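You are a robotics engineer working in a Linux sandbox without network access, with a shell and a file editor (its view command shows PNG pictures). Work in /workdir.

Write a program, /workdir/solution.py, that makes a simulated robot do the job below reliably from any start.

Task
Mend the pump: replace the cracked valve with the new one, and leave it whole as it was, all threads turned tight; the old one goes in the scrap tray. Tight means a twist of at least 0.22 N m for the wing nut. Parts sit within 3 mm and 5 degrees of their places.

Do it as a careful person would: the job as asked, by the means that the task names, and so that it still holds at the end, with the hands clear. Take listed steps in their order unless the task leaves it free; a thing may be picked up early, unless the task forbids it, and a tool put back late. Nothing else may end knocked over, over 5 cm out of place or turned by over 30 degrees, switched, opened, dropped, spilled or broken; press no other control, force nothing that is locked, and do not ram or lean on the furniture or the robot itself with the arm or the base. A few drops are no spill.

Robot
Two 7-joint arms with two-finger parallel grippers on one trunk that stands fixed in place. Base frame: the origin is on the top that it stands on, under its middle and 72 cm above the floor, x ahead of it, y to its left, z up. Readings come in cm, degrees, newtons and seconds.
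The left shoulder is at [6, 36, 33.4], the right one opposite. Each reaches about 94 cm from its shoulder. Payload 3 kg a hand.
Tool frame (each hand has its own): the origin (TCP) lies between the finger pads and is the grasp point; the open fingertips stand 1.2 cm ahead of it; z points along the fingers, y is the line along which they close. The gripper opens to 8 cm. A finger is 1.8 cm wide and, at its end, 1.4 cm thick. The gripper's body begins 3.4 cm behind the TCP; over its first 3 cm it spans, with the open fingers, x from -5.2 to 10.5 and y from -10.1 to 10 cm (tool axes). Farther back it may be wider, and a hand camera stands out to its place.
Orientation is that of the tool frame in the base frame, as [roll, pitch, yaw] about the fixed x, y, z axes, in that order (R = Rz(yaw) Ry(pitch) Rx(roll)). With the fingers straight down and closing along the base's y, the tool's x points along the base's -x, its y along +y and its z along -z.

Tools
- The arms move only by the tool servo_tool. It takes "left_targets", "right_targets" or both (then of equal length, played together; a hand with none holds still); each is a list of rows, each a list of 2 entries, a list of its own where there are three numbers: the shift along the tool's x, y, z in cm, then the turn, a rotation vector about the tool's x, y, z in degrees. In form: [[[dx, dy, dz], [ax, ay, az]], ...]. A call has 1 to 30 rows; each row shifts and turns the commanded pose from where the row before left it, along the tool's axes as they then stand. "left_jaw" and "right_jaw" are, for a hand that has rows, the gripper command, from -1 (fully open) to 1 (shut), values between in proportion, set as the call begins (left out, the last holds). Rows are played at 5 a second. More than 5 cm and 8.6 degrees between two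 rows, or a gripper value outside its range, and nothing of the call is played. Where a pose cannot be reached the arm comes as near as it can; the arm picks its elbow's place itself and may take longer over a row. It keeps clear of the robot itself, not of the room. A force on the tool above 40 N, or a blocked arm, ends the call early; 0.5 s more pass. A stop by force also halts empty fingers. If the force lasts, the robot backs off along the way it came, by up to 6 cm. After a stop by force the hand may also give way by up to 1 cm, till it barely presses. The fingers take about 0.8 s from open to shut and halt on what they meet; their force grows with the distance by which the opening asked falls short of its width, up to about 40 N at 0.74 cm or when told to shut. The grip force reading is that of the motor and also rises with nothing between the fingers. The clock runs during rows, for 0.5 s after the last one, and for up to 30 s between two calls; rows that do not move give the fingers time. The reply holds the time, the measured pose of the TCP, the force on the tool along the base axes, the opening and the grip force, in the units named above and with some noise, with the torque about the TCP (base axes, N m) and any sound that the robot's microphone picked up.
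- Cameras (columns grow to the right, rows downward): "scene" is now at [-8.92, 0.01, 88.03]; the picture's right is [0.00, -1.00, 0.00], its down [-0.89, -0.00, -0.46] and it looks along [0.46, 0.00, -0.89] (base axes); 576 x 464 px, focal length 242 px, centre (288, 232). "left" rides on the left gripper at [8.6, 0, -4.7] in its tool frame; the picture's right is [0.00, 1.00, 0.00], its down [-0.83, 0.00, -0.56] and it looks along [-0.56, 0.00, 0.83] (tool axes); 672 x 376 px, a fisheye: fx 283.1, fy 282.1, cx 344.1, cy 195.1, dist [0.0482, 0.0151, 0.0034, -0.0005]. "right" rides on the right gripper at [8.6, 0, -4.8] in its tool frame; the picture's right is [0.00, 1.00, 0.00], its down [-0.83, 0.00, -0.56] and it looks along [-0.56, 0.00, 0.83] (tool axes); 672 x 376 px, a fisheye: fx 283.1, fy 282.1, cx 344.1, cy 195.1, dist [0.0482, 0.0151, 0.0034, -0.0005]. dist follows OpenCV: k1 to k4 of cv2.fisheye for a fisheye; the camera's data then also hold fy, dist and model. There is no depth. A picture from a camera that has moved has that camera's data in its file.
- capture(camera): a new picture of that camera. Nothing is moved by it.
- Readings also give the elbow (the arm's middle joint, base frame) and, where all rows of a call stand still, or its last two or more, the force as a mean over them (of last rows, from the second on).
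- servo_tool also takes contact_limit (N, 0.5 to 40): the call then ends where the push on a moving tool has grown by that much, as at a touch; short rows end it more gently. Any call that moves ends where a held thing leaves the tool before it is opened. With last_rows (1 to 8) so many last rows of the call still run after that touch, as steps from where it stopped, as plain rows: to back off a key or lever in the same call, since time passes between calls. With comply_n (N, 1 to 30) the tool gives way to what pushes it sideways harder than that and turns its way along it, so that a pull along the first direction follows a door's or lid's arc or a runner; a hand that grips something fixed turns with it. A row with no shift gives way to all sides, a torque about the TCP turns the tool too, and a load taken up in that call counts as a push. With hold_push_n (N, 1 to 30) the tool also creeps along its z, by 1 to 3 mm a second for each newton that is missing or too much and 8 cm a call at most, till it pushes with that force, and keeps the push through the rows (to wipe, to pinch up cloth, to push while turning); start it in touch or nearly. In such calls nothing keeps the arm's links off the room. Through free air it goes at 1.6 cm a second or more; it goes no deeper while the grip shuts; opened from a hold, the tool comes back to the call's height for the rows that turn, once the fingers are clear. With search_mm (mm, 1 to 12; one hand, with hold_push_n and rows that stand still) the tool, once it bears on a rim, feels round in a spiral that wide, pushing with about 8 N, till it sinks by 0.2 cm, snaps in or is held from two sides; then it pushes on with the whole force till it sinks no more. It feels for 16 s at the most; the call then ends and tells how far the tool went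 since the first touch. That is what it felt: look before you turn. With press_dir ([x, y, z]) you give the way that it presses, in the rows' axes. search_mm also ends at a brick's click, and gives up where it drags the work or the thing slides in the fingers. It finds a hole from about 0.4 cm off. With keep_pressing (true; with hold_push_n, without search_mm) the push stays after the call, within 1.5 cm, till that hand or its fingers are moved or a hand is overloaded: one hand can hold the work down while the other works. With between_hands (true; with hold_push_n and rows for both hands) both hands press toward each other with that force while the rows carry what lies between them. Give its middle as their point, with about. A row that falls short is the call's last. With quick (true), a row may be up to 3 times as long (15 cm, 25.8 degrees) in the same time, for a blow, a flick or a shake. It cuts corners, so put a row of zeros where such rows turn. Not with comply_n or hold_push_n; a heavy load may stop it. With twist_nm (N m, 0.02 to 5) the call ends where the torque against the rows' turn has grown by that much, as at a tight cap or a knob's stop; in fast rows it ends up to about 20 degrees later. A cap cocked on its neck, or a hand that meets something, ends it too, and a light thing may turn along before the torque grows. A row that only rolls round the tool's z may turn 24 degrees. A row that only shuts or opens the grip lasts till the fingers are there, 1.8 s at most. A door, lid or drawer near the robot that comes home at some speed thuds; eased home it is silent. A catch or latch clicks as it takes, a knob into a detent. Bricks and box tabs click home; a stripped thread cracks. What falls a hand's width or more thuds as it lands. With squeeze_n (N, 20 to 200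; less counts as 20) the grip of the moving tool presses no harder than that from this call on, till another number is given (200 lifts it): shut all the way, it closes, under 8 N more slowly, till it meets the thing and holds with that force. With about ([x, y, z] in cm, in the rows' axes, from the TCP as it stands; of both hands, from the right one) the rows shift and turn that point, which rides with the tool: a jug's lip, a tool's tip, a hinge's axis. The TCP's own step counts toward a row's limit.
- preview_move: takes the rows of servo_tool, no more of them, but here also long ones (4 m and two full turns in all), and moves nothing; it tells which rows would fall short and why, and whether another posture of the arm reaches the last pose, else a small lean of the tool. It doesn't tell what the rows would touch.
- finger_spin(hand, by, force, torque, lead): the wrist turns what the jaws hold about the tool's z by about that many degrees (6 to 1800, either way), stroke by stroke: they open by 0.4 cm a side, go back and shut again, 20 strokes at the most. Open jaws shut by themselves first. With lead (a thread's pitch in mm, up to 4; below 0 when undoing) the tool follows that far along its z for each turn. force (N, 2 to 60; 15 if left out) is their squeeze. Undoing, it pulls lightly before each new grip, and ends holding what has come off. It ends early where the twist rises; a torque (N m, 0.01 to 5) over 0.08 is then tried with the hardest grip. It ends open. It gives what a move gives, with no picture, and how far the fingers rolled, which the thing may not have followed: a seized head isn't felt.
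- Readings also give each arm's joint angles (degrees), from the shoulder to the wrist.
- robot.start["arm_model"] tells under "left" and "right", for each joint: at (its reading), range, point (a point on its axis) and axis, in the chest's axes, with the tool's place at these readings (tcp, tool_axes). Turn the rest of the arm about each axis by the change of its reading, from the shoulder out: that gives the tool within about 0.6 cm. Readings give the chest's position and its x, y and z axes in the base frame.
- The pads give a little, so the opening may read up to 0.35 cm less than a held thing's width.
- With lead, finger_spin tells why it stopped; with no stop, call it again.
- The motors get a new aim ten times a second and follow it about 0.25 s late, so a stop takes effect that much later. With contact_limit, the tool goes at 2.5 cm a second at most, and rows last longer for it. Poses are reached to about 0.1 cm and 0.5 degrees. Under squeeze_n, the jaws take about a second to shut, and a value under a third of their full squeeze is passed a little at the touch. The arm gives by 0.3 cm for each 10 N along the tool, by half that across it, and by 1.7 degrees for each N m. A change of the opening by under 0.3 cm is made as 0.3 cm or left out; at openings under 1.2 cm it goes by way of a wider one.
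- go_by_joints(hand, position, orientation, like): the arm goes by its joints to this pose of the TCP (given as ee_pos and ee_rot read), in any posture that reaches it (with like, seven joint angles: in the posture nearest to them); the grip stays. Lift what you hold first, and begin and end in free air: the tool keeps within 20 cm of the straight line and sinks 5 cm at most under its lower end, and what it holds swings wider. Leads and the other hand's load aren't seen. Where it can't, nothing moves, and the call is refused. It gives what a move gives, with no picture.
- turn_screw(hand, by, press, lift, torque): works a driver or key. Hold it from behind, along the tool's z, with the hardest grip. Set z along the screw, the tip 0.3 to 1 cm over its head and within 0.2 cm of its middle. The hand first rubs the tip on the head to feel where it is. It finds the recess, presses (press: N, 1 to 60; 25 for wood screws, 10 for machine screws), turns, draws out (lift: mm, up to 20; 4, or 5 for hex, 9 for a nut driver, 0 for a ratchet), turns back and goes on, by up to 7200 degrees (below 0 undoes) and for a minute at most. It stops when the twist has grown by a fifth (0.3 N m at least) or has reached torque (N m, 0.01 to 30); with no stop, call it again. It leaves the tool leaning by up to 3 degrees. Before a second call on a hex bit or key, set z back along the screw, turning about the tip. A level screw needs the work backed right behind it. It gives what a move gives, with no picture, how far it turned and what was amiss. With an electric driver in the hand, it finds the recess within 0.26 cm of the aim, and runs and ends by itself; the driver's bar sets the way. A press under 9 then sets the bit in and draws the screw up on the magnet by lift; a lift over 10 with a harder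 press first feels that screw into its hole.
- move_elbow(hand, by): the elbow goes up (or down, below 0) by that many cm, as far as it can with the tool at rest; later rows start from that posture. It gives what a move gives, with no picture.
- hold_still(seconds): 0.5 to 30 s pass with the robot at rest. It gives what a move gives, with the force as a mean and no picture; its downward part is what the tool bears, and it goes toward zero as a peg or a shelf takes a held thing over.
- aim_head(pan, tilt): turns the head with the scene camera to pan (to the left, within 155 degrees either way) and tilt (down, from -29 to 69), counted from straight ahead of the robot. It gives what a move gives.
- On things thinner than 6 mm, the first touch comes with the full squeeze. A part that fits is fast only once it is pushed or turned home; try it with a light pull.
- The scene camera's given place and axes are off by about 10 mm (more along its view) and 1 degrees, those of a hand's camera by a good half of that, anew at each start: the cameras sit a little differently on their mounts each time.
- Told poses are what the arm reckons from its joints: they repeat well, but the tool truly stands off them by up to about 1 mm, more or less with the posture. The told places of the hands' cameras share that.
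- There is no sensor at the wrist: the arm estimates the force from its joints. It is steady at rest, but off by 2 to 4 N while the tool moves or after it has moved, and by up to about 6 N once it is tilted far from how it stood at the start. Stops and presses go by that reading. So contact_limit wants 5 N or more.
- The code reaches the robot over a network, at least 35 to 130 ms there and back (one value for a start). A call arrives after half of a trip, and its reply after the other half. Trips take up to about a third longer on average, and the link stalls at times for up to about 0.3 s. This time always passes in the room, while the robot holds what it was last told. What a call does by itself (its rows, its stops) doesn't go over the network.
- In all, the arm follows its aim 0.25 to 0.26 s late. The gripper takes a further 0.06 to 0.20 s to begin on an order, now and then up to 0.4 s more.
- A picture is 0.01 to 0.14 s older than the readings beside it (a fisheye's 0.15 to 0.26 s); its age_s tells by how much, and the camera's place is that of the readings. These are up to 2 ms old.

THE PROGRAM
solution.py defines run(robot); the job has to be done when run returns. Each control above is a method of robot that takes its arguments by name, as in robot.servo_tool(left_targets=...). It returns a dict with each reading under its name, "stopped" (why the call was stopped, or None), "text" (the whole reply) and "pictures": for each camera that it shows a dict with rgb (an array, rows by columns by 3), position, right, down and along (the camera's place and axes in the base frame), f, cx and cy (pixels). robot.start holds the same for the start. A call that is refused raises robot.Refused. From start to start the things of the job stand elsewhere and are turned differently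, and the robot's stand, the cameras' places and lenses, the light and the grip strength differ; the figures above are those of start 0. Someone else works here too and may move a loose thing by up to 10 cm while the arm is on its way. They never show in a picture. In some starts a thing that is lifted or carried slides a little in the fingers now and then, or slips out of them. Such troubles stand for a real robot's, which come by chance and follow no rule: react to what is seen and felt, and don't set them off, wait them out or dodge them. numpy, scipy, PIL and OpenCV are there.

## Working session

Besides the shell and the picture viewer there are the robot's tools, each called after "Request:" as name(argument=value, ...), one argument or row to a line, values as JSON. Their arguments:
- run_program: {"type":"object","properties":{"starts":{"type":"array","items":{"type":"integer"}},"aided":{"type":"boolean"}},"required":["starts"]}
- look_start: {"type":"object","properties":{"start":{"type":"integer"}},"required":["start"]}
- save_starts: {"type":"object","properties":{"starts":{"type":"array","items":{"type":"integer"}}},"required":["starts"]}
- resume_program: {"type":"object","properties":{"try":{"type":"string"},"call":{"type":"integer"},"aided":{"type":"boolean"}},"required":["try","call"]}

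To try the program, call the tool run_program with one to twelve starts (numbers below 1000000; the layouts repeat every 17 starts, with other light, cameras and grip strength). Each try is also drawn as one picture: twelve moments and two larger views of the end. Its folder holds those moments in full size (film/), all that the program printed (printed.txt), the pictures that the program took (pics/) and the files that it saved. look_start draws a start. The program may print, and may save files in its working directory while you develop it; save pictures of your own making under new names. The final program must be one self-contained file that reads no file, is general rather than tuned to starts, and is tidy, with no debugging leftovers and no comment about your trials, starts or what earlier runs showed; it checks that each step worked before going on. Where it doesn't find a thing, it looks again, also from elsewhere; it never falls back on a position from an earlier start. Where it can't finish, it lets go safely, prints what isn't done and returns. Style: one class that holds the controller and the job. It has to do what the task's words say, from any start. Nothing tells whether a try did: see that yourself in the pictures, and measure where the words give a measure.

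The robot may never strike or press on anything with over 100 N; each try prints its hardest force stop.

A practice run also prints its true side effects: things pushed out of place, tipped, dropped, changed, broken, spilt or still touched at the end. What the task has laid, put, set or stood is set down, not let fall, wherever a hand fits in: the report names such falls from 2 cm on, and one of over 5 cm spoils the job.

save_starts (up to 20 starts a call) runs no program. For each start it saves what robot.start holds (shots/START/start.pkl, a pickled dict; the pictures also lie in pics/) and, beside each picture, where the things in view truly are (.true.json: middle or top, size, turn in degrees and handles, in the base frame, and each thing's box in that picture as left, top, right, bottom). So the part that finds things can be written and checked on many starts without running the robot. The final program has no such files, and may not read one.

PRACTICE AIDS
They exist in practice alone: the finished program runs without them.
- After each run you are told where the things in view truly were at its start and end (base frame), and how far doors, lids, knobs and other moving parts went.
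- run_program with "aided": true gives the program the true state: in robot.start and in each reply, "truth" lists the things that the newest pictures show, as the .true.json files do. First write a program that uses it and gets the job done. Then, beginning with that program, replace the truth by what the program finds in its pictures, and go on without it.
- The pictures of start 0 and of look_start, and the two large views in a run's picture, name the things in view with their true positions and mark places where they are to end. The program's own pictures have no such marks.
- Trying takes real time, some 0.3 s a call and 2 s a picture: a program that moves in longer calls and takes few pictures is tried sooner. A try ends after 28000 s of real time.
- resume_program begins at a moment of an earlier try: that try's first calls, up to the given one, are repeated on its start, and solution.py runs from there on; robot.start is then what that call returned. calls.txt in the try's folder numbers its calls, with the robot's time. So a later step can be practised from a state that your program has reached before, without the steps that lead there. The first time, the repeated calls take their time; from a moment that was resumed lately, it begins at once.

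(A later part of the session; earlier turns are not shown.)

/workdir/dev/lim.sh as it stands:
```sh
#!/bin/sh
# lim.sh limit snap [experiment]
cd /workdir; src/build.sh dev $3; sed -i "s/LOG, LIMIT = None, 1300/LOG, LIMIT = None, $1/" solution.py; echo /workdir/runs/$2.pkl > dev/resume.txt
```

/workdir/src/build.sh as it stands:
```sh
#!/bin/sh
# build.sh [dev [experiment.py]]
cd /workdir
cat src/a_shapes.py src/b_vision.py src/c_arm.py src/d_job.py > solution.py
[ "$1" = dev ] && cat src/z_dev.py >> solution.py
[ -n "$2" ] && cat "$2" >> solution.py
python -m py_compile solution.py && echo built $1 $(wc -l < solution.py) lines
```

```bash
cd /workdir; sed -n 720,1074p src/d_job.py
```

```text
            self.upset.add(self.held)
        goal = target @ self.grip
        if not self.play(straight(self.tool, up(goal, 1.0), 1.0), contact_limit=15):
            self.play(straight(self.tool, up(goal, -0.05), 0.25), contact_limit=6)
        if not close(self.tool, goal, 3.0, 10):
            raise RuntimeError(f'something is in the way of the {self.held}')
        self.let_go(6.0)

    def routes_down(self, targets, height):
        """For each pose of the held part, the hand's way down to it and back out."""
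        return [descent(target @ self.grip, height) + [target @ self.grip @ pose(z=-6)] for target in targets]

    def spare_spots(self, lying):
        """Some spots on bare table for the held part, and their costs: it should be away from the rest.
        A lying part is harder to get at, so for that they are spread all over the table."""
        name, spots = self.held, self.bare
        costs = 0.1 * np.linalg.norm(spots[:, :2] - PARTS[name].aside, axis=1)
        costs += 2 * ((31 if name in BIG else 36) - np.linalg.norm(spots - SHOULDER, axis=1)).clip(0)
        costs += 2 * (spots[:, 0] + 13.5 - self.wall).clip(0)
        for other, place in self.places.items():
            wanted = 8 if other in NUTS and not lying else 14
            wanted = 21 if name == 'plunger' or other in BIG and kind(name) != 'valve' else wanted
            costs += (0.4 if lying else 1) * (wanted - np.linalg.norm(spots[:, :2] - place[:2, 3], axis=1)).clip(0)
        for other, place in self.parked:
            costs += 2 * (other == name) * (np.linalg.norm(spots[:, :2] - place[:2, 3], axis=1) < 6)
        best = np.argsort(costs)[np.arange(0, min(len(costs), 500) ** 0.5, 1.25).astype(int) ** 2]
        if lying:
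            best = np.union1d(best, np.flatnonzero(~(spots % 4).any(1) & (costs < costs.min() + 12)))
        return spots[best], costs[best]

    def prospects(self, stance):
        """The best routes by which the held part can be taken again, or tipped, once it rests like this;
        and points of it as it then ends up."""
        name, end = self.held, stance
        again = [run_in(self.seat_grips[kind(name)][0])]
        if tilt_of(stance) > 60:
            routes, prices = self.holds(name, stance, margin=0)
            again = [routes[index][::2] for index in np.argsort(prices)[:6]
                     if name == 'plunger' or len(routes[index]) > 3]
            end = tipping(stance, again[0][1])[1] if again and name == 'barrel' else stance
        return again, apply(end, self.skins[name][::15])

    def spare_places(self):
        """Poses for the held part on bare table, and their costs: it should be easy to take, or to tip, from there."""
        name, opening = self.held, LOOSE[kind(self.held)].opening
        targets, totals, others, bare = [], [], self.surface(), cKDTree(self.bare[:, :2])
        for stance in islice(self.stances(name, self.grip), 5 if tilt_of(self.grip) < 165 else 1):
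            lying = tilt_of(stance) > 60
            (spots, costs), (again, points) = self.spare_spots(lying), self.prospects(stance)
            for yaw in range(0, 360, 20):
                places = np.array([pose(*spot, rz=yaw) for spot in spots])
                swing = abs(wrap(heading(places[0] @ stance @ self.grip) - heading(self.tool)))
                if again:
                    rooms = np.max([self.rooms_along([place @ route for place in places], opening, [name, 'table'])
                                    for route in again], 0)
                    trouble = 5 * (1.5 - rooms).clip(0, 3) + wrist_strain(places[0] @ again[0][0])
                    if lying:
                        ends = apply(places, points)
                        trouble += 20 * (rooms < 0) + 10 * (3 - others.query(ends)[0].min(1)).clip(0)
                        trouble += 10 * (bare.query(ends[..., :2])[0].max(1) - 6).clip(0)
                else:  # a leaning hand reaches best from the side, and it did not as the part lay
                    trouble = 8 * np.abs(unit(spots - SHOULDER) @ (places[0] @ stance)[:3, 2]) + 6 * (swing < 40)
                targets += list(places @ stance)
                totals += list(costs + 0.3 * tilt_of(stance) + trouble + 0.005 * swing)
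        return targets, totals

    def put_aside(self):
        """Stands the held part on the table; chooses the place anew if the part swings in the fingers on the way."""
        for _ in range(3):
            grip, (targets, costs) = self.grip, self.spare_places()
            target = targets[self.reach(self.routes_down(targets, 4.0), costs, self.width, ['table'])]
            if self.hand == 'right' and (self.held != 'barrel' or tilt_of(target) < 60):
                self.sight_load(self.look())
            if close(grip, self.grip, 2.0, 10):
                break
        self.parked.append((self.held, target))
        self.set_down(target)

    def scrap(self):
        """Lays the held valve in the tray, leaning the hand where the arm is cramped."""
        ways = list(product(((0, 0), (2, 1), (2, -1), (-2, 1), (-2, -1)), range(0, 360, 10),
                            (0, 15, 30, 38, 45, 50, -15, -30)))
        costs = [0.06 * abs(pitch) + 0.2 * np.hypot(*spot) for spot, _, pitch in ways]
        for _ in range(TRIES):
            tray = self.places['tray']
            targets = [self.resting(self.held, hand_at((0, 0, 0), yaw, pitch) @ inv(self.grip),
                                    apply(tray, (*spot, FLOORS['tray'][1]))) for spot, yaw, pitch in ways]
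            index = self.reach(self.routes_down(targets, 8.0), costs, self.width + 1.3, ['table'])
            self.find('tray', tray)
            if level_gap(tray, self.places['tray']) < 1.5 and close(self.tool, targets[index] @ self.grip, 9, 5):
                self.sight_load(self.look())
                self.set_down(pose(*(self.places['tray'] - tray)[:3, 3] / 2) @ targets[index])
                return
        raise RuntimeError('the tray is never where it was seen')

    def pull_out(self, name):
        """Takes a part by its grip and draws it straight up out of the pump."""
        part = PARTS[name]
        grips, costs = grips_for(name)
        routes = [descent(self.places[name] @ grip, part.clear) for grip in grips]
        index = self.reach(routes, costs, part.opening, self.fitted)
        roomy = (self.rooms_along(routes, part.opening, self.fitted) > 0.6) & np.equal(costs, 0)
        self.seat_grips.setdefault(kind(name), [grips[index], *compress(grips, roomy)])
        if name in NUTS:
            self.check_nut(name)
        else:
            self.sight_pump(self.look())
        self.hold(name, self.take(name, self.places[name] @ grips[index]))
        self.fitted.remove(name)
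        free, top = up(self.tool, part.entry + 0.3), up(self.tool, part.clear)
        if self.play(straight(self.tool, free, 0.4), contact_limit=15 if name in NUTS else 25):
            self.let_go(4.0)
        else:
            self.move(top, 2.0)

    def insert(self):
        """Puts the held part into the pump; with a grip that does not allow that, puts it aside to take it anew."""
        name, part = self.held, PARTS[self.held]
        ways = list(product(range(0, 360, 5), (72, 48))) if name in NUTS else [(0, 0)]
        seats = [self.seat(name) @ pose(rz=yaw) for yaw, _ in ways]
        routes = [descent(seat @ self.grip, part.clear) + stroke(seat, self.grip, turn, 24)[1:]
                  for seat, (_, turn) in zip(seats, ways)]
        costs = [0.003 * abs(wrap(heading(route[0]) - heading(self.tool))) - 0.1 * turn
                 for route, (_, turn) in zip(routes, ways)]
        proper = (name not in self.upset and abs(self.held_width - part.width) < 0.5 and tilt_of(self.grip) > 163
                  and any(close(self.grip, grip, 1.0, 17) for grip in grips_for(name)[0]))
        index = self.approach(routes, costs, part.opening, self.fitted) if proper else None
        if index is None or not self.lower(seats[index]):
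            self.put_aside()

    def lower(self, seat):
        """Lowers the held part, by sight and by touch, into the seat that it is over; says whether it went in."""
        part, in_pump = PARTS[self.held], inv(self.places['foot']) @ seat

        def goal(height=0.0):
            return up(self.places['foot'] @ in_pump @ self.grip, height)

        def height_left():
            view = self.look()
            self.sight_load(view)
            self.sight_pump(view)
            return self.tool[2, 3] - goal()[2, 3]

        legs = [(part.entry + 0.5, -0.1, 0.25)] if part.entry < 5 else [(part.entry + 0.5, 1.0, 0.5), (0.5, -0.1, 0.25)]
        self.settle(goal(height_left()))
        for _ in range(3):
            self.move(goal(part.entry + 1.0), 2.0)
            for top, bottom, step in legs:
                height_left()
                self.settle(goal(top), 0.05)
                if self.play(straight(self.tool, goal(bottom), step), contact_limit=7):
                    break
            if self.tool[2, 3] - goal()[2, 3] > 0.25:
                self.play([self.tool], hold_push_n=8, search_mm=3, press_dir=(-self.tool[2, :3]).tolist())
            if height_left() < 0.3:
                self.let_go(part.clear)
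                return True
            self.rise(goal(part.entry + 1.0)[2, 3] - self.tool[2, 3])
        self.move(goal(part.clear), 2.0)
        return False

    # --------------------------------------------------------------------------------------- nuts

    def check_nut(self, name):
        """Measures a nut from where the hand is; gives its pose."""
        if not self.sight_seat(name, self.look()):
            raise RuntimeError(f'cannot see the {name}')
        return self.places[name]

    def dip(self, name):
        """Lowers the shut fingertips between a nut's wings. Gives the hand's pose that would put them on its axis,
        and the point of their orbit at which they are."""
        axis = pose(*self.seat(name)[:2, 3], 21.0)
        ways = list(product(range(0, 360, 5), (0, -10, -20)))
        leans = [np.radians(pitch) for _, pitch in ways]
        hands = [hand_at((0, 0, 0), bearing(self.places['foot'][:3, 0]) + yaw, pitch)
                 @ pose(z=(0.7 + 0.9 * np.sin(lean)) / np.cos(lean) - 1.2) for (yaw, pitch), lean in zip(ways, leans)]
        routes = [[up(axis @ hand, 4), *orbit(axis @ hand, np.arange(0.125, 1, 0.25))] for hand in hands]
        costs = [0.08 * abs(pitch) + (wrap(yaw, 90) / 20) ** 2 + 0.002 * abs(wrap(heading(hand) - heading(self.tool)))
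                 for (yaw, pitch), hand in zip(ways, hands)]
        hand = hands[self.reach(routes, costs, NUT.opening, self.fitted)]
        nut = self.check_nut(name)
        hand = pose(*nut[:2, 3], 21.0) @ hand
        start = wrap(bearing(nut[:3, 0]) + 90 - heading(hand), 180) / 360
        spot = orbit(hand, [start])[0]
        self.set_jaws(0)
        self.settle(up(spot, self.tool[2, 3] - spot[2, 3]))
        self.move(spot, 1.0, contact_limit=10)
        return hand, start

    def crank(self, hand, start, end, rows_per_turn, **options):
        """Takes the fingertips round the hub, so that they push a wing ahead of them. After a stop they ease off
        and push again; says whether the nut resisted, which it does if it stops them twice in the same place."""
        stuck = np.inf
        for _ in range(4 * TRIES):
            span = np.clip(end - start, -0.8, 0.8)
            turns = start + np.linspace(0, span, int(abs(span) * rows_per_turn) + 2)
            poses, start = orbit(hand, turns), turns[-1]
            if self.play(poses[1:], **options):
                at = turns[np.argmin([level_gap(self.tool, spot) for spot in poses])]
                if abs(at - stuck) < 0.12:
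                    return True
                stuck, start = at, at - 0.08 * np.sign(span)
                self.play(orbit(hand, [start]))
            elif abs(end - start) < 0.01:
                break
        return False

    def leave_nut(self, name):
        """Eases off the nut, rises and looks at it; gives its height."""
        push = np.array(self.state['right_contact_force']) * (1, 1, 0)
        self.play([pose(*0.03 * push) @ self.tool] + straight(self.tool, up(self.tool, 4.0), 2.0))
        self.set_jaws(NUT.opening)
        return self.check_nut(name)[2, 3]

    def unscrew(self, name):
        """Turns a nut off its thread, and leaves its wings in line with the hand."""
        hand, start = self.dip(name)
        end = round(start + NUT_TURNS + 1.1) - 0.12
        if not self.crank(hand, start, start + 0.35, 40):
            self.crank(hand, start + 0.35, end, 15)
        if self.leave_nut(name) < YOKE_TOP + 0.35:
            raise RuntimeError(f'the {name} does not come loose')

    def run_down(self, name, turns, force=10):
        """Turns a nut on by so many turns, or till it resists with that force; says whether it did resist."""
        hand, start = self.dip(name)
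        resisted = self.crank(hand, start, start - turns - 0.15, 20 if force < 20 else 60, contact_limit=force)
        if self.leave_nut(name) > YOKE_TOP + 0.35:
            raise RuntimeError(f'the {name} is not down on the yoke')
        return resisted

    def wring(self, name, turn, torque):
        """Turns the gripped nut on by that much at most, and lets go; says whether it resisted with this torque."""
        for _ in range(turn // 6):
            stopped = self.play([nudged(self.tool, np.array([0, 0, 0, 0, 0, -6]))] * 3)
            tight = self.state['right_ft_torque'][2] > torque
            if tight or stopped:
                break
        self.set_jaws(NUT.opening)
        self.rise(4.0)
        return self.check_nut(name)[2, 3] < YOKE_TOP + 0.35 and tight

    def tighten(self, name, torque):
        """Grips a nut by its hub and turns it on, stroke by stroke, till it resists with this torque.
        Where the hand has no room for a stroke that moves it, the fingertips push the wing instead."""
        ways = [(yaw, pitch, turn, turn - wrap(yaw, 180))
                for yaw, pitch, turn in product((0, 180, -20, 160), (0, -10), (96, 72, 48, 24))]
        ways = [way for way in ways if way[3] > WING_PLAY]
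        grips = [hand_at((0, 0, NUT.height), yaw, pitch) for yaw, pitch, *_ in ways]
        costs = [0.05 * abs(pitch) - 0.04 * past + 0.05 * (past - turn) for _, pitch, turn, past in ways]
        for _ in range(TRIES):
            nut = self.places[name]
            routes = [[up(nut @ grip, 4), *stroke(nut, grip, way[2], 24)] for grip, way in zip(grips, ways)]
            index = self.approach(routes, costs, NUT.opening, self.fitted)
            if index is not None and close(self.check_nut(name), nut, 1.0, 8):
                self.take(name, self.places[name] @ grips[index])
                if self.wring(name, ways[index][2], torque):
                    return
            if close(self.places[name], nut, 1.0, 8) and self.run_down(name, 1.1, force=28):
                return
        raise RuntimeError(f'the {name} does not get tight')

    # -------------------------------------------------------------------------------------- steps

    def stands_aside(self, name):
        return name not in self.upset | self.slipped and level_gap(self.places[name], self.places['foot']) > 18

    def lies_in_tray(self, name):
        middle = apply(inv(self.places['tray']) @ self.places[name], self.skins[name].mean(0))
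        return name not in self.slipped and (np.abs(middle[:2]) < (4.2, 3.2)).all()

    def sits_in_pump(self, name):
        return name in self.fitted and (name in NUTS or close(self.places[name], self.seat(name), 0.4, 4))

    def bring(self, name, arrived, deliver):
        """Fetches a part, from the pump or from the table, and delivers it, till it is seen to have arrived."""
        for _ in range(TRIES):
            if self.held and (self.held != name or self.hand == 'left'):
                self.put_aside()
            if self.hand == 'left':
                self.change_hands()
            for part in list(self.released):
                self.trace(part)
            if name in self.places and arrived(name):
                return
            if name in self.fitted:
                if name in NUTS and name not in self.slipped:
                    self.unscrew(name)
                self.pull_out(name)
            elif not self.held:
                self.pick(name)
            if self.held == name and self.hand == 'right':
                deliver()
        raise RuntimeError(f'the {name} does not stay where it is put')

    def steps(self):
        def take_out(name):
            return f'take out the {name}', partial(self.bring, name, self.stands_aside, self.put_aside)

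        def put_in(name):
            return f'put in the {name}', partial(self.bring, name, self.sits_in_pump, self.insert)

        def tighten(name, torque):
            return f'tighten the {name}', partial(self.tighten, name, torque)

        return [('find the things', self.survey),
                take_out('plunger'), take_out('near nut'), take_out('far nut'), take_out('barrel'),
                ('scrap the old valve', partial(self.bring, 'old valve', self.lies_in_tray, self.scrap)),
                put_in('new valve'), put_in('barrel'),
                put_in('far nut'), ('run the far nut down', partial(self.run_down, 'far nut', NUT_TURNS)),
                put_in('near nut'), ('run the near nut down', partial(self.run_down, 'near nut', NUT_TURNS + 2)),
                tighten('near nut', 0.4), tighten('far nut', 0.55), tighten('near nut', 0.55),
                put_in('plunger'), ('clear the hand', partial(self.rise, 8.0))]

    def back_off(self):
        """After a trouble: opens fingers that carry nothing, and goes back up to where the hand came from."""
        if not self.held and self.width > 0.5 and self.state[f'{self.hand}_finger_force'] > 10:
            self.set_jaws(self.width + 1.5)
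        self.play(straight(self.tool, up(self.tool, max(self.trail[-1][2, 3] - self.tool[2, 3], 0)), 2.0))
        self.raise_elbow()

    def attempt(self, what, step):
        """Tries a step several times; says whether it worked."""
        for again in range(3 * TRIES):
            try:
                if again:
                    self.back_off()
                step()
                return True
            except (RuntimeError, self.robot.Refused) as trouble:
                print(f'Trying to {what}: {trouble}')
        return False

    def give_up(self):
        """Sets down what the hand holds, in a free place or else right here, and draws the hand away."""
        self.back_off()
        if self.held:
            with suppress(RuntimeError, self.robot.Refused):
                self.put_aside()
        if self.held:
            self.play(straight(self.tool, up(self.tool, 1 - self.tool[2, 3]), 1.0), contact_limit=10)
            self.let_go(8.0)

    def run(self):
        steps = self.steps()
        while steps and self.attempt(*steps[0]):
            steps.pop(0)
        if steps:
            self.attempt('let go', self.give_up)
        print('Not done: ' + ', '.join(what for what, _ in steps) if steps else 'The pump is mended.')


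def run(robot):
    PumpMender(robot).run()
```

```bash
cd /workdir; dev/lim.sh 900 051_start218/snap_274; cat dev/s.sh; cat src/z_dev.py | head -100
```

```text
built dev 1738 lines
#!/bin/bash
# s.sh run "from step text" "to step text" [n] [w]: compact log between two step headings
awk -v a="=== $2" -v b="=== $3" 'on&&index($0,b)==1{exit} index($0,a)==1{on=1} on' /workdir/runs/$1/log.txt | grep -v "locate\|pump \[\|hold_still\|load exp\|go_by\|set_jaws<\|move<rise" | sed -e 's/ scrap\[.*//; s/, /,/g; s/  */ /g; s/ g[0-9.]* q\[[^]]*\]//; s/.right_jaw.: /jaw/; s/.contact_limit.: /lim/; s/ cpu [0-9.]*//; s/approach<approach<//; s/stops so far.*//; s/(right hand)//; s/the commanded.*//' | awk -v k="${K:-nut}" '/^ view_/{o=" " $1; for(i=3;i<=NF;i++) if(index($i,k)==1) o=o " " $i; print o; next} {print}' | head -${4:-40} | cut -c1-${5:-150}


# ======================================================================== development harness
import os, pickle, sys, time, json, traceback, inspect
np.set_printoptions(precision=2, suppress=True, linewidth=220)
LOG, LIMIT = None, 1300
def log(*a):
    print(*a, file=LOG, flush=True)
def f6(T):
    return '-' if T is None else str(twist(T).round(2))
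class Proxy:
    def __init__(s, robot): s.r = robot; s.n = 0; s.start = robot.start; s.Refused = robot.Refused
    def __getattr__(s, name):
        def f(**k):
            s.n += 1
            if DEV.state['t'] > LIMIT: raise KeyError('out of time')
            try: out = getattr(s.r, name)(**k)
            except s.Refused as e:
                log(f'#{s.n} {name} REFUSED {e}'); raise
            who = [fr.function for fr in inspect.stack(0)[1:9] if fr.function not in ('call', 'play', 'travel', 'f', 'attempt', 'run', '<genexpr>')][:3]
            extra = ' | '.join(l for l in out.get('text', '').split('\n') if l and not l.startswith(('left_', 'right_', 't:', 'chest', 'head pan', 'right joints allow')))
            opts = {a: (round(b, 2) if isinstance(b, float) else b) for a, b in k.items() if a not in ('right_targets', 'left_targets', 'position', 'orientation', 'like')}
            if name == 'servo_tool' or name in ('move_elbow', 'go_by_joints', 'finger_spin'):
                h = DEV.hand
                log(f"#{s.n} {out['t']:.1f} {'<'.join(who)} {name if name != 'servo_tool' else len(k.get(h + '_targets', []))} {opts or ''} p{out[h + '_ee_pos']} r{out[h + '_ee_rot']} F{out[h + '_contact_force']} Tz{out[h + '_ft_torque'][2]} w{out[h + '_grip_width']} g{out[h + '_finger_force']} q{np.round(out[h + '_joint angles']).astype(int)} {'STOP ' + str(out['stopped']) if out['stopped'] else ''} {extra[:260]}")
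            elif name == 'preview_move':
                if 'every row' not in extra: log(f'#{s.n} preview {extra[:200]}')
            elif extra and name != 'capture': log(f'#{s.n} {name} {extra[:200]}')
            return out
        return f
_locate, _fit = locate, fit
def mname(model):
    return next((k for k, v in MODELS.items() if v is model), '?')
def locate(model, guesses, spans, *a):
    t = time.process_time(); out = _locate(model, guesses, spans, *a)
    log(f'      locate {mname(model)} span {spans} -> {f6(out[0])} score {out[1]:.2f} share {out[2]:.2f} cpu {time.process_time() - t:.1f}')
    if DEV.views: DEV.views[-1]['fits'].append((mname(model), list(DEV.fitted), tuple(out)))
    return out
KEEP = ('mounts', 'table_tints', 'places', 'fitted', 'seat_grips', 'held', 'grip', 'bare', 'released', 'upset', 'slipped', 'held_width', 'wall', 'trail', 'parked')
class Dev(PumpMender):
    def __init__(s, robot):
        global LOG, DEV
        LOG = open('log.txt', 'w'); DEV = s
        super().__init__(Proxy(robot)); s.views = []; s.skip = None
        if robot.start['t'] > 0.5:
            snap = pickle.load(open(open('/workdir/dev/resume.txt').read().strip(), 'rb'))
            if 'state' in snap: snap = dict(snap['state'], n=snap['n'], what=None)
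            s.robot.n, s.skip = snap.pop('n'), snap.pop('what'); s.__dict__.update(snap)
    def snapshot(s, what):
        state = {k: v for k, v in s.__dict__.items() if k not in ('robot', 'state', 'skins', 'limits', 'views', 'skip')}
        pickle.dump(dict(state, n=s.robot.n, what=what), open(f'snap_{s.robot.n}.pkl', 'wb'))
    def steps(s):
        steps = super().steps()
        if s.skip: steps = steps[[w for w, _ in steps].index(s.skip):]
        def wrapped(what, step):
            def go():
                log(f'=== {what} (snap_{s.robot.n}) t={s.state["t"]} cpu={time.process_time():.0f}'); s.snapshot(what)
                try: step()
                except Exception as e:
                    log('!!! ', repr(e), [f'{f.name}:{f.lineno}' for f in traceback.extract_tb(e.__traceback__)][1:]); raise
                finally: s.flush()
            return go
        return [(w, wrapped(w, f)) for w, f in steps]
    def flush(s):
        for v in s.views: pickle.dump(v, open(f'view_{v["n"]}.pkl', 'wb'))
        s.views = []
    def look(s, camera='right'):
        s.flush(); v = super().look(camera); truth = s.state.get('truth') or []
        s.views.append(dict(n=s.robot.n, lens=dict(v.lens), camera=v.camera, robot=v.robot, tool=s.tool, width=s.width, truth=truth, fits=[], name=camera, state=pickle.loads(pickle.dumps({k: getattr(s, k) for k in KEEP})), q=s.joints, ql=s.state['left_joint angles']))
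        log(f'   view_{s.robot.n} {camera} ' + ' '.join(f"{t['name'].split()[-1] if 'valve' not in t['name'] else t['name'][:3]}{t.get('centre', t.get('top'))}/{t['yaw']:.0f}/{t.get('tilt', 0):.0f}".replace(' ', '') for t in truth if t['name'] != 'leaflet'))
        return v
    def sight_pump(s, view):
        before = s.places['foot']; super().sight_pump(view); log('      pump', f6(s.places['foot']), 'same' if before is s.places['foot'] else '')
    def sight_load(s, view):
        before = s.grip; log('      load expected at', f6(s.tool @ inv(before))); super().sight_load(view); log('      load moved in hand by', f6(inv(s.grip) @ before))
        if s.views: s.views[-1]['fits'].append((s.held, list(s.fitted), (s.tool @ inv(s.grip), 0, 0)))
    def calibrate(s):
        super().calibrate(); log('      calibrated', f6(s.places['foot']), 'mount', f6(s.mounts['right']))
    def approach(s, routes, costs, opening, touching=()):
        t = time.process_time(); i = super().approach(routes, costs, opening, touching)
        if i is None: log('      reach NONE of', len(routes), 'best room', s.rooms_along(routes, opening, touching).max().round(1)); return i
        g = min(routes[i], key=lambda T: round(T[2, 3], 2))
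        r = s.rehearse(s.joints[None], [routes[i]], opening, touching).min()
        log(f'      reach {g[:3, 3]} yaw {heading(g) % 360:.0f} lean {twist(inv(hand_at((0, 0, 0), heading(g))) @ g)[3:5]} room {r:.1f} of {len(routes)} cpu {time.process_time() - t:.1f}')
        return i
    def sight(s, name, view, *a):
        ok = super().sight(name, view, *a); T = s.places.get(name)
        log(f'      sight {name}', f'{T[:3, 3]} yaw {bearing(T[:3, 0]):.0f} tilt {tilt_of(T):.0f}' if ok else 'NONE', 'upset' if name in s.upset else '')
        if s.views: s.views[-1]['fits'].append((name, list(s.fitted), (T if ok else np.eye(4), 0, 0)))
        return ok
    def sight_seat(s, name, view):
        ok = super().sight_seat(name, view); log(f'      seat {name}', f6(inv(s.seat(name)) @ s.places[name]) if ok else 'NONE'); return ok
def run(robot):
    global TRIES
    d = Dev(robot)
    try: d.run()
    except Exception as e:
        log(traceback.format_exc()); print('CRASH', repr(e)[:150])
    finally:
        d.flush(); import resource; log('END', d.state['t'], 'cpu', time.process_time(), 'MB', resource.getrusage(0).ru_maxrss // 1024)
```

Request:
resume_program(
  try="runs/051_start218",
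  call=274,
  aided=true,
)

```text
start 218: the program ran to its end; ended at 905 s after 230 calls; force stops 0; side effects: none; picture: runs/056_start218/film.png
truly, at the start (base frame, cm): new valve middle [0.3, 22.4, 1.1], turned -159.0 degrees; pump barrel middle [8.9, 15.0, 12.6], turned -90.0 degrees; pump plunger middle [12.0, 15.0, 17.9], turned -90.0 degrees; wing nut middle [12.0, 21.4, 20.1], turned -90.0 degrees; wing nut middle [12.0, 8.6, 20.1], turned -90.0 degrees; scrap top [17.1, -4.4, 0.4], turned -5.0 degrees; leaflet middle [33.8, 37.0, 13.3], turned -74.0 degrees
truly, at the end (base frame, cm): pump barrel middle [8.8, 15.0, 12.7], turned -90.0 degrees; wing nut middle [12.0, 21.4, 20.1], turned 136.0 degrees; wing nut middle [12.0, 8.6, 20.8], turned -142.0 degrees; cracked valve middle [16.9, -4.1, 1.5], turned -82.0 degrees; scrap top [17.1, -4.4, 0.4], turned -5.0 degrees; scrap tray middle [17.1, -4.4, 1.1], turned -5.0 degrees; leaflet middle [33.8, 37.0, 13.3], turned -74.0 degrees
Trying to put in the near nut: the near nut slipped out of the fingers
CRASH KeyError('out of time')
```

```bash
cd /workdir; K=barrel dev/s.sh 056_start218 "put in the barrel" "put in the far" 110 140
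```

```text
=== put in the barrel (snap_274) t=458.4 cpu=1
#276 463.1 pick 15 {jaw-1.0} p[42.67,-9.05,18.9] r[-179.8,0.0,-58.0] F[-1.3,0.1,-0.4] Tz0.09 w7.97 
 reach [42.7 -9. 12.9] yaw 122 lean [ 0. -0.] room 1.2 of 88
 view_279 barrel[39.4,-23.0,5.9]/-37/87
 sight barrel NONE 
 sight barrel NONE upset
#281 474.1 outlooks 7 {jaw-0.99} p[43.63,-16.98,21.94] r[-180.0,0.0,-83.2] F[-1.4,0.2,-0.2] Tz0.23 w7.97 
 reach [ 43.67 -16.94 22. ] yaw 97 lean [-0. 0.] room 3.3 of 9
 view_284 barrel[39.4,-23.0,5.9]/-37/87
 sight barrel [ 34.44 -28.2 2.63] yaw 143 tilt 87 upset
#286 508.5 pick 11 {jaw-1.0} p[43.85,-18.25,14.6] r[179.6,-14.8,-128.0] F[-1.3,-1.0,0.6] Tz0.28 w7.97 
 reach [ 42.86 -19.55 8.83] yaw 52 lean [ 0. 15.] room 0.5 of 38
 view_289 barrel[39.4,-23.0,5.9]/-37/87
 sight barrel [ 34.49 -28.24 2.59] yaw 143 tilt 87 upset
#290 514.9 move<take<pick 2 p[43.33,-18.98,11.7] r[-180.0,-15.1,-128.0] F[-1.6,0.8,-0.2] Tz0.28 w7.97 
#291 516.7 take<pick<bring 4 {lim12} p[43.0,-19.58,8.74] r[180.0,-15.0,-128.1] F[-0.6,2.1,-1.2] Tz0.29 w7.97 
#292 518.1 take<pick<bring 1 {jaw1.0} p[43.02,-19.52,8.85] r[-180.0,-14.9,-128.0] F[-2.6,2.0,2.9] Tz0.27 w1.7 
#295 552.1 reach 11 p[45.12,6.26,12.83] r[179.7,-15.3,-89.9] F[-1.6,1.0,-6.2] Tz0.14 w1.7 
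 reach [45.22 6.15 8.92] yaw 90 lean [-0.49 14.97] room 1.5 of 4212
#297 554.1 set_down<put_aside<insert 3 {lim15} p[45.25,6.12,9.93] r[179.6,-14.6,-90.0] F[-1.1,0.3,-5.3] Tz0.16 w1.7 
#298 555.7 set_down<put_aside<insert 5 {lim6} p[45.26,6.21,8.85] r[179.3,-15.1,-89.9] F[0.3,1.8,-7.1] Tz0.17 w1.7 
#300 558.6 move<let_go<set_down 4 p[45.33,7.79,14.68] r[179.3,-15.1,-89.9] F[0.2,-1.4,-0.4] Tz0.19 w3.49 
 view_302 barrel[44.5,1.2,6.0]/-9/87
 sight barrel [43.19 -5.82 2.56] yaw 171 tilt 87 upset
#304 569.0 pick 5 {jaw-1.0} p[45.4,7.53,14.65] r[-179.8,-15.2,-99.4] F[1.0,2.2,-0.7] Tz0.14 w8.0 
 reach [45.15 6.04 8.84] yaw 81 lean [ 0. 15.] room 0.3 of 38
 view_307 barrel[44.5,1.2,6.0]/-9/87
 sight barrel [43.22 -5.82 2.58] yaw 171 tilt 87 upset
#308 575.3 move<take<pick 2 p[45.26,6.77,11.7] r[179.9,-14.8,-99.3] F[-0.4,0.6,-0.4] Tz0.17 w8.0 
#309 577.1 take<pick<bring 3 {lim12} p[45.2,6.03,8.92] r[180.0,-14.8,-98.8] F[0.7,-1.1,-0.4] Tz0.06 w8.0 
#310 578.5 take<pick<bring 1 {jaw1.0} p[45.18,6.04,8.88] r[179.6,-15.0,-98.7] F[-1.6,-2.7,0.0] Tz0.05 w1.7 
#311 581.5 tip<pick<bring 12 p[44.28,0.46,13.59] r[-179.5,13.8,-99.0] F[-0.3,-0.2,-6.9] Tz-0.08 w1.7 
#312 586.9 tip<pick<bring 24 {'hold_push_n': 6,'press_dir': [0.2385334575785809,0.008474637767319285,0.9710973020919789]} p[42.0,-14.08,12.1
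#314 590.3 move<let_go<tip 3 p[41.24,-18.44,15.98] r[179.9,47.2,-99.2] F[-1.7,0.7,-0.7] Tz-0.28 w3.49 
 view_316 barrel[42.3,-11.6,7.3]/-9/0
 sight barrel [42.79 -8.35 0. ] yaw 171 tilt 0 
#318 606.4 pick 30 {jaw-1.0} p[42.95,-8.87,46.9] r[-177.9,-0.6,27.2] F[-1.1,0.8,-1.6] Tz0.03 w7.97 
#319 608.6 pick 8 {jaw-1.0} p[42.86,-8.35,18.92] r[180.0,0.3,32.8] F[-2.6,-0.6,-2.2] Tz0.12 w7.97 
 reach [42.79 -8.35 12.9 ] yaw 213 lean [-0. 0.] room 1.2 of 88
 view_327 barrel[42.3,-11.6,7.3]/-9/0
 sight barrel [42.73 -8.67 0. ] yaw 171 tilt 0 
#328 618.6 move<settle<take 1 p[42.77,-8.64,18.9] r[-179.9,0.2,32.7] F[-0.3,1.1,-1.5] Tz0.12 w7.97 
#329 619.6 move<take<pick 2 p[42.7,-8.65,15.9] r[-180.0,-0.2,33.2] F[-3.3,0.5,0.0] Tz0.15 w7.97 
#330 621.4 take<pick<bring 4 {lim12} p[42.7,-8.67,12.89] r[-180.0,-0.1,32.7] F[-0.9,0.5,1.1] Tz0.16 w7.97 
#331 623.1 take<pick<bring 1 {jaw1.0} p[42.7,-8.69,12.91] r[179.9,-0.1,32.8] F[-2.1,-0.5,2.0] Tz0.17 w6.14 
#334 629.1 insert 15 p[11.91,14.93,35.32] r[179.7,-0.3,-48.4] F[-1.3,1.9,-5.6] Tz-0.03 w6.14 
 reach [11.9 15.01 18.31] yaw 132 lean [-0.1 0.1] room 2.5 of 1
 view_341 barrel[8.9,14.8,29.6]/-91/0
 load moved in hand by [ 0. 0.06 0.07 -0.24 -0.07 0.05]
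#342 638.0 move<settle<lower 1 p[11.97,15.05,35.3] r[179.8,-0.3,-48.3] F[-0.7,1.5,-6.2] Tz0.1 w6.14 
#343 640.0 move<lower<insert 7 p[11.9,15.16,21.71] r[-180.0,0.1,-48.3] F[-1.7,0.4,-6.4] Tz0.13 w6.14 
 view_345 barrel[8.9,15.1,16.1]/-91/0
 load moved in hand by [0.02 0.02 0.02 0.28 0.26 0.15]
#346 643.7 move<settle<lower 1 p[11.94,15.12,21.2] r[-179.9,0.0,-47.8] F[-2.3,0.7,-7.2] Tz0.14 w6.14 
#347 644.5 move<settle<lower 1 p[11.88,14.98,21.3] r[-179.9,0.0,-47.8] F[-1.7,0.7,-7.7] Tz0.12 w6.14 
#348 645.3 move<settle<lower 1 p[12.02,15.11,21.28] r[179.7,0.1,-48.3] F[-1.7,0.5,-7.6] Tz0.04 w6.14 
#349 646.1 move<settle<lower 1 p[11.89,15.07,21.22] r[179.8,0.0,-47.8] F[-1.2,-1.1,-7.9] Tz0.09 w6.14 
#350 649.2 lower<insert<bring 12 {lim7} p[11.88,15.04,18.35] r[179.9,0.2,-48.1] F[-1.3,1.8,-6.7] Tz0.2 w6.14 
 view_352 barrel[8.8,15.0,12.7]/-91/0
 load moved in hand by [ 0.02 0.04 0.01 -0.07 -0.03 0.22]
#354 655.5 move<let_go<lower 9 p[11.91,14.95,35.32] r[179.9,0.2,-48.1] F[-1.1,0.0,-0.4] Tz-0.03 w7.94 
 view_356 barrel[8.8,15.0,12.7]/-90/0
 seat barrel [-0.03 0.04 -0.02 -0.07 0.04 -0.13]
```

View /workdir/runs/056_start218/film.png

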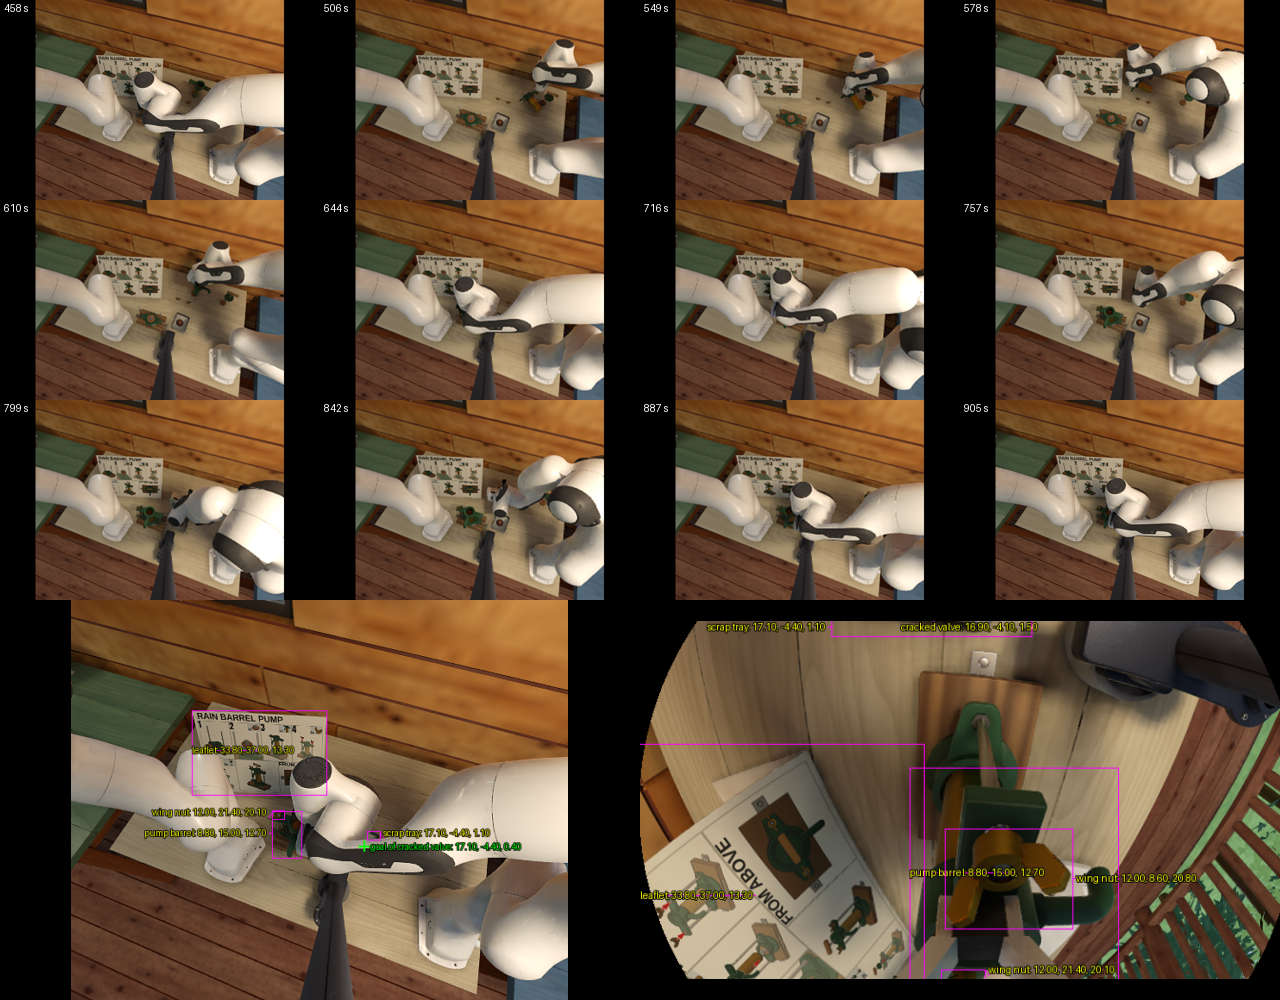

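```bash
cd /workdir; export OMP_NUM_THREADS=1; nproc; head -30 dev/mock.py; src/build.sh; awk 'length>120{print FILENAME": "FNR": "length}' solution.py; (time python dev/mock.py $(seq 0 16)) 2>&1 | tail -25 | cut -c1-160
```

```text
1
"""kinematic mock: checks planning only"""
import sys,json,pickle,time,traceback,inspect
exec(''.join(open(f'/workdir/src/{n}.py').read() for n in ('a_shapes','b_vision','c_arm','d_job')))
np.set_printoptions(precision=1,suppress=True,linewidth=200)
def things(i):
    d={}
    for t in json.load(open(f'/workdir/shots/{i}/pics/000_scene.true.json'))['things']: d.setdefault(t['name'],t)
    return d
class Robot:
    class Refused(Exception): pass
    def __init__(s,i):
        s.start=pickle.load(open(f'/workdir/shots/{i}/start.pkl','rb')); s.q={h:np.array(s.start[h+'_joint angles']) for h in ('left','right')}; s.w={'left':8,'right':8}; s.t=0; s.lim=np.array(s.start['arm_model']['right']['range']); s.next_w=0; s.tz=0
    def out(s,stopped=None):
        o={'stopped':stopped,'text':''}
        for h in s.q:
            T=sided(h,link_frames(s.q[h])[8])
            o.update({h+'_ee_pos':T[:3,3],h+'_ee_rot':Rotation.from_matrix(T[:3,:3]).as_euler('xyz',degrees=True),h+'_joint angles':s.q[h],h+'_grip_width':s.w[h],h+'_contact_force':[0,0,0],h+'_ft_torque':[0,0,s.tz],h+'_finger_force':0})
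        return o
    def servo_tool(s,**k):
        h='left' if 'left_targets' in k else 'right'; rows=k[h+'_targets']; jaw=k.get(h+'_jaw')
        T=sided(h,link_frames(s.q[h])[8]); assert len(rows)<=30
        for a,b in rows:
            assert np.linalg.norm(a)<=5 and np.linalg.norm(b)<=8.6,(a,b)
            T=T@pose(*a,*b); s.q[h]=follow(s.q[h][None],sided(h,T)[None],s.lim,4)[0][0]; s.t+=.2
        s.t+=.6; s.tz+=.1
        if jaw is not None: s.w[h]=max(4*(1-jaw),s.next_w if jaw==1 else 0); s.tz=0
        return s.out()
    def preview_move(s,**k): return {'text':'ok'}
    def hold_still(s,**k): s.t+=.5; return s.out()
    def go_by_joints(s,hand,position,orientation,like):
built 1638 lines
0 ok 529 worst 0.8 reposes 28 qmax3 21 asides 5 none [] high 25/22/x42,28/18/x42 15/16/x40,15/16/x40 15/17/x39,15/17/x39 26/13/x42,26/13/x42 20/20/x34 14/38/x47
1 ok 460 worst 0.8 reposes 16 qmax3 25 asides 4 none [] high 24/24/x42,28/21/x42 18/14/x34,15/16/x36 17/19/x33,15/15/x33 26/15/x42,26/15/x42 18/23/x27 15/19/x26
2 ok 444 worst 0.9 reposes 10 qmax3 24 asides 4 none [] high 24/24/x42,28/21/x42 15/16/x36,15/16/x36 15/20/x38,15/20/x38 26/15/x43,26/15/x43 18/23/x27 15/16/x28
3 ok 456 worst 0.8 reposes 14 qmax3 24 asides 4 none [] high 24/24/x42,28/21/x42 15/16/x36,15/16/x36 22/17/x42,21/17/x42 26/15/x42,26/15/x42 18/23/x27 15/16/x28
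4 ok 473 worst 0.5 reposes 19 qmax3 20 asides 4 none [] high 25/20/x42,28/17/x42 15/16/x35,15/17/x35 15/18/x40,15/18/x40 26/14/x45,26/14/x45 18/37/x32 15/15/x28
5 ok 455 worst 0.5 reposes 14 qmax3 25 asides 4 none [] high 24/24/x42,28/21/x42 15/16/x36,15/16/x36 17/15/x38,18/17/x38 26/15/x42,26/15/x42 18/23/x27 22/20/x32
6 ok 459 worst 0.8 reposes 15 qmax3 24 asides 4 none [] high 24/24/x42,28/21/x42 15/16/x36,15/16/x36 15/20/x43,15/15/x41 26/14/x38,26/15/x38 18/23/x27 15/15/x27
7 ok 443 worst 0.4 reposes 10 qmax3 23 asides 4 none [] high 25/24/x42,28/21/x42 15/17/x37,15/17/x37 15/17/x39,15/18/x39 26/15/x42,26/15/x42 18/17/x28 20/21/x29
8 ok 473 worst 0.9 reposes 15 qmax3 25 asides 5 none ['insert'] high 24/24/x42,28/21/x42 15/16/x36,15/16/x36 15/17/x36,17/15/x34 26/15/x42,26/15/x42 18/23/x27 8
9 ok 433 worst 0.6 reposes 5 qmax3 25 asides 4 none [] high 24/24/x42,28/21/x42 15/17/x37,15/17/x37 15/19/x37,15/14/x32 26/15/x42,26/15/x42 18/23/x27 15/14/x28 
10 ok 462 worst 0.9 reposes 15 qmax3 25 asides 4 none [] high 24/24/x42,28/21/x42 15/16/x36,15/16/x36 12/22/x41,15/20/x41 26/14/x33,26/14/x33 23/26/x27 23/26/x3
11 ok 471 worst 0.8 reposes 19 qmax3 25 asides 4 none [] high 25/24/x43,28/20/x43 15/15/x37,15/15/x37 15/19/x40,15/19/x40 26/14/x44,26/14/x44 18/23/x33 15/15/x2
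12 ok 457 worst 0.8 reposes 13 qmax3 22 asides 4 none [] high 25/24/x43,28/22/x43 15/14/x34,15/17/x38 15/14/x41,15/14/x41 26/15/x42,26/15/x42 18/23/x33 15/17/x3
13 ok 495 worst 0.7 reposes 19 qmax3 25 asides 5 none [] high 24/24/x43,28/22/x43 15/16/x38,15/16/x38 15/14/x42,15/14/x42 26/15/x42,26/15/x42 18/23/x33 6/13/x29
14 ok 545 worst 0.4 reposes 25 qmax3 35 asides 6 none ['pick', 'pick'] high 24/24/x42,28/21/x42 15/16/x36,15/16/x36 15/20/x38,15/15/x34 26/15/x43,26/15/x43 18/1
15 ok 446 worst 0.9 reposes 10 qmax3 24 asides 4 none [] high 24/24/x43,28/22/x43 15/16/x38,15/16/x38 15/14/x42,15/14/x42 26/15/x42,26/15/x42 18/23/x33 15/16/x3
16 ok 454 worst 0.9 reposes 14 qmax3 25 asides 4 none [] high 24/24/x42,28/21/x42 15/16/x36,15/16/x36 19/15/x38,18/17/x38 26/15/x42,26/15/x42 18/23/x27 15/15/x2

real	3m56.895s
user	7m31.002s
sys	0m8.336s
```

```bash
cd /workdir; export OMP_NUM_THREADS=1; sed -n 1,200p dev/mockfall.py | cut -c1-200 | tail -30; (time python dev/mockfall.py plunger 10) 2>&1 | tail -14 | cut -c1-140
```

```text
    name,k=a; rng=np.random.default_rng(k); m=M(k%17); m.survey(); m.log=[]
    for n in ORDER[:ORDER.index(name)+1] if name in ORDER else ORDER:
        m.fitted.remove(n); m.places[n]=pose(*PARTS[n].aside,0)@pose(x=rng.choice((-4,0,7))*(n=='near nut'),y=-7*(n=='near nut'))
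    m.seat_grips.update(plunger=[hand_at((0,0,14.9),0),hand_at((0,0,14.9),180)],barrel=[hand_at((0,0,12.9),y) for y in (42,138)],valve=[hand_at((0,0,2.35),y) for y in (0,6,-6,12)])
    if name=='barrel' and k%2: m.places['new valve']=m.seat('new valve'); m.fitted.remove('old valve'); m.places['old valve']=m.places['tray']; m.fitted.append('new valve')
    if name=='new valve': m.places['old valve']=m.places['tray']
    rest=LOOSE[kind(name)].rests[k%len(LOOSE[kind(name)].rests)]; m.places.pop(name); tree=m.surface()
    while True:
        spot=(*(m.places['foot'][:2,3]+rng.uniform(*((((10,-55),(36,0)) if k<100 else ((-3,-22),(30,12))) if name=='plunger' else (((0,-30),(32,8)) if k<200 else ((18,-45),(38,-8)))))),0); T=m.resting
        if tree.query(P)[0].min()>.5 and MAST_SURFACE.query(P)[0].min()>.5 and m.floor(np.array(spot))==0: break
    m.places[name]=T; m.upset.add(name); m.slipped.add(name); m.trail=[m.tool]; t0=m.robot.t; seq=[]
    let_go=m.let_go
    def lg(w): n=m.held; m.tipped=False; let_go(w); seq.append('T'*m.tipped+f'{tilt_of(m.released[n]):.0f}')
    m.let_go=lg
    if '-d' in sys.argv:
        pick=m.pick
        def pk(n):
            P=m.places[n]; r,c=m.holds(n,P,0); r2,_=m.holds(n,P); t=[x for x in r if len(x)>3]
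            print(k,P[:3,3],round(bearing(P[:3,0])),round(tilt_of(P)),'tips',len(t),'free',sum(len(x)>3 for x in r2),m.rooms_along(t,8,[n,'table']).round(1) if t else '',flush=True); pick(n)
        m.pick=pk
    head=f'{name} {k} rest {rest} at {np.round(spot[:2]-m.places["foot"][:2,3])} top {bearing(T[:3,2]):.0f}'
    try:
        try: m.bring(name,m.stands_aside,m.put_aside)
        except RuntimeError: seq.append('!'); m.back_off(); m.bring(name,m.stands_aside,m.put_aside)
        return f'ok {head} {seq} {m.robot.t-t0:.0f}s'
    except RuntimeError as e: return f'FAIL {head} {seq} {e} | '+' | '.join(l.split('NONE')[1] for l in m.log if 'NONE' in l)[:80]
if __name__=='__main__':
    from multiprocessing import Pool
    ks=range(int(sys.argv[2])) if len(sys.argv)==3 else [int(x) for x in sys.argv[2:] if x[0]!='-']
    for r in Pool(2,maxtasksperchild=1).map(one,[(sys.argv[1].replace('_',' '),k) for k in ks],1): print(r)
ok plunger 0 rest (85, 0) at [ 17. -53.] top -84 ['0'] 31s
ok plunger 1 rest (85, 30) at [ 35. -47.] top -108 ['0'] 19s
ok plunger 2 rest (85, -30) at [ 18. -10.] top -57 ['0'] 17s
ok plunger 3 rest (85, 60) at [ 16. -11.] top 120 ['0'] 30s
ok plunger 4 rest (85, -60) at [23. -1.] top -61 ['0'] 20s
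ok plunger 5 rest (85, 0) at [ 31. -27.] top 13 ['0'] 17s
ok plunger 6 rest (85, 30) at [ 19. -35.] top 45 ['0'] 25s
ok plunger 7 rest (85, -30) at [ 33. -12.] top -9 ['0'] 23s
ok plunger 8 rest (85, 60) at [ 36. -37.] top -166 ['0'] 19s
ok plunger 9 rest (85, -60) at [ 17. -22.] top -170 ['0'] 20s

real	1m57.153s
user	3m41.554s
sys	0m2.941s
```

```bash
cd /workdir; export OMP_NUM_THREADS=1; (python dev/mockfall.py near_nut 6; python dev/mockfall.py new_valve 4) 2>&1 | tail -14 | cut -c1-140; src/build.sh; cp solution.py dev/final_d.py; cp src/d_job.py dev/d_job_v15.py; python -m pyflakes solution.py 2>&1 | head; ls runs | grep -o 'start[0-9]*' | sort -u | sed 's/start//' | sort -n | tr '\n' ' '
```

```text
ok near nut 0 rest (90, 0) at [23. -9.] top -113 ['10'] 22s
ok near nut 1 rest (90, 14) at [ 30. -25.] top -108 ['10'] 24s
ok near nut 2 rest (90, -14) at [10.  1.] top -57 ['10'] 22s
ok near nut 3 rest (114, 0) at [  3. -14.] top 82 ['85', '20'] 58s
ok near nut 4 rest (180, 0) at [16.  7.] top -61 ['110', '40', '10'] 65s
ok near nut 5 rest (90, 0) at [ 26. -10.] top 13 ['10'] 17s
ok new valve 0 rest (131, 0) at [19. -2.] top 106 ['65'] 47s
ok new valve 1 rest (180, 0) at [ 30. -18.] top 62 ['0', '105', '70'] 75s
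ok new valve 2 rest (131, 0) at [  6. -28.] top 9 ['50'] 28s
ok new valve 3 rest (180, 0) at [ 19. -26.] top 66 ['120', '65', '0'] 75s
built 1638 lines
python3.13: No module named pyflakes
0 1 2 3 4 7 8 11 12 13 14 15 17 34 51 102 103 104 105 106 107 110 113 114 115 116 117 120 121 122 123 124 125 126 127 128 129 130 131 132 133 134 135 136 137 138 139 140 141 142 143 144 145 146 147 148 149 150 151 152 153 154 155 156 157 158 159 160 161 162 163 164 165 166 167 168 169 170 171 172 174 177 178 181 182 183 184 185 186 187 188 189 190 191 192 193 194 195 196 197 198 199 200 201 202 203 204 208 215 216 217 218 235 
```

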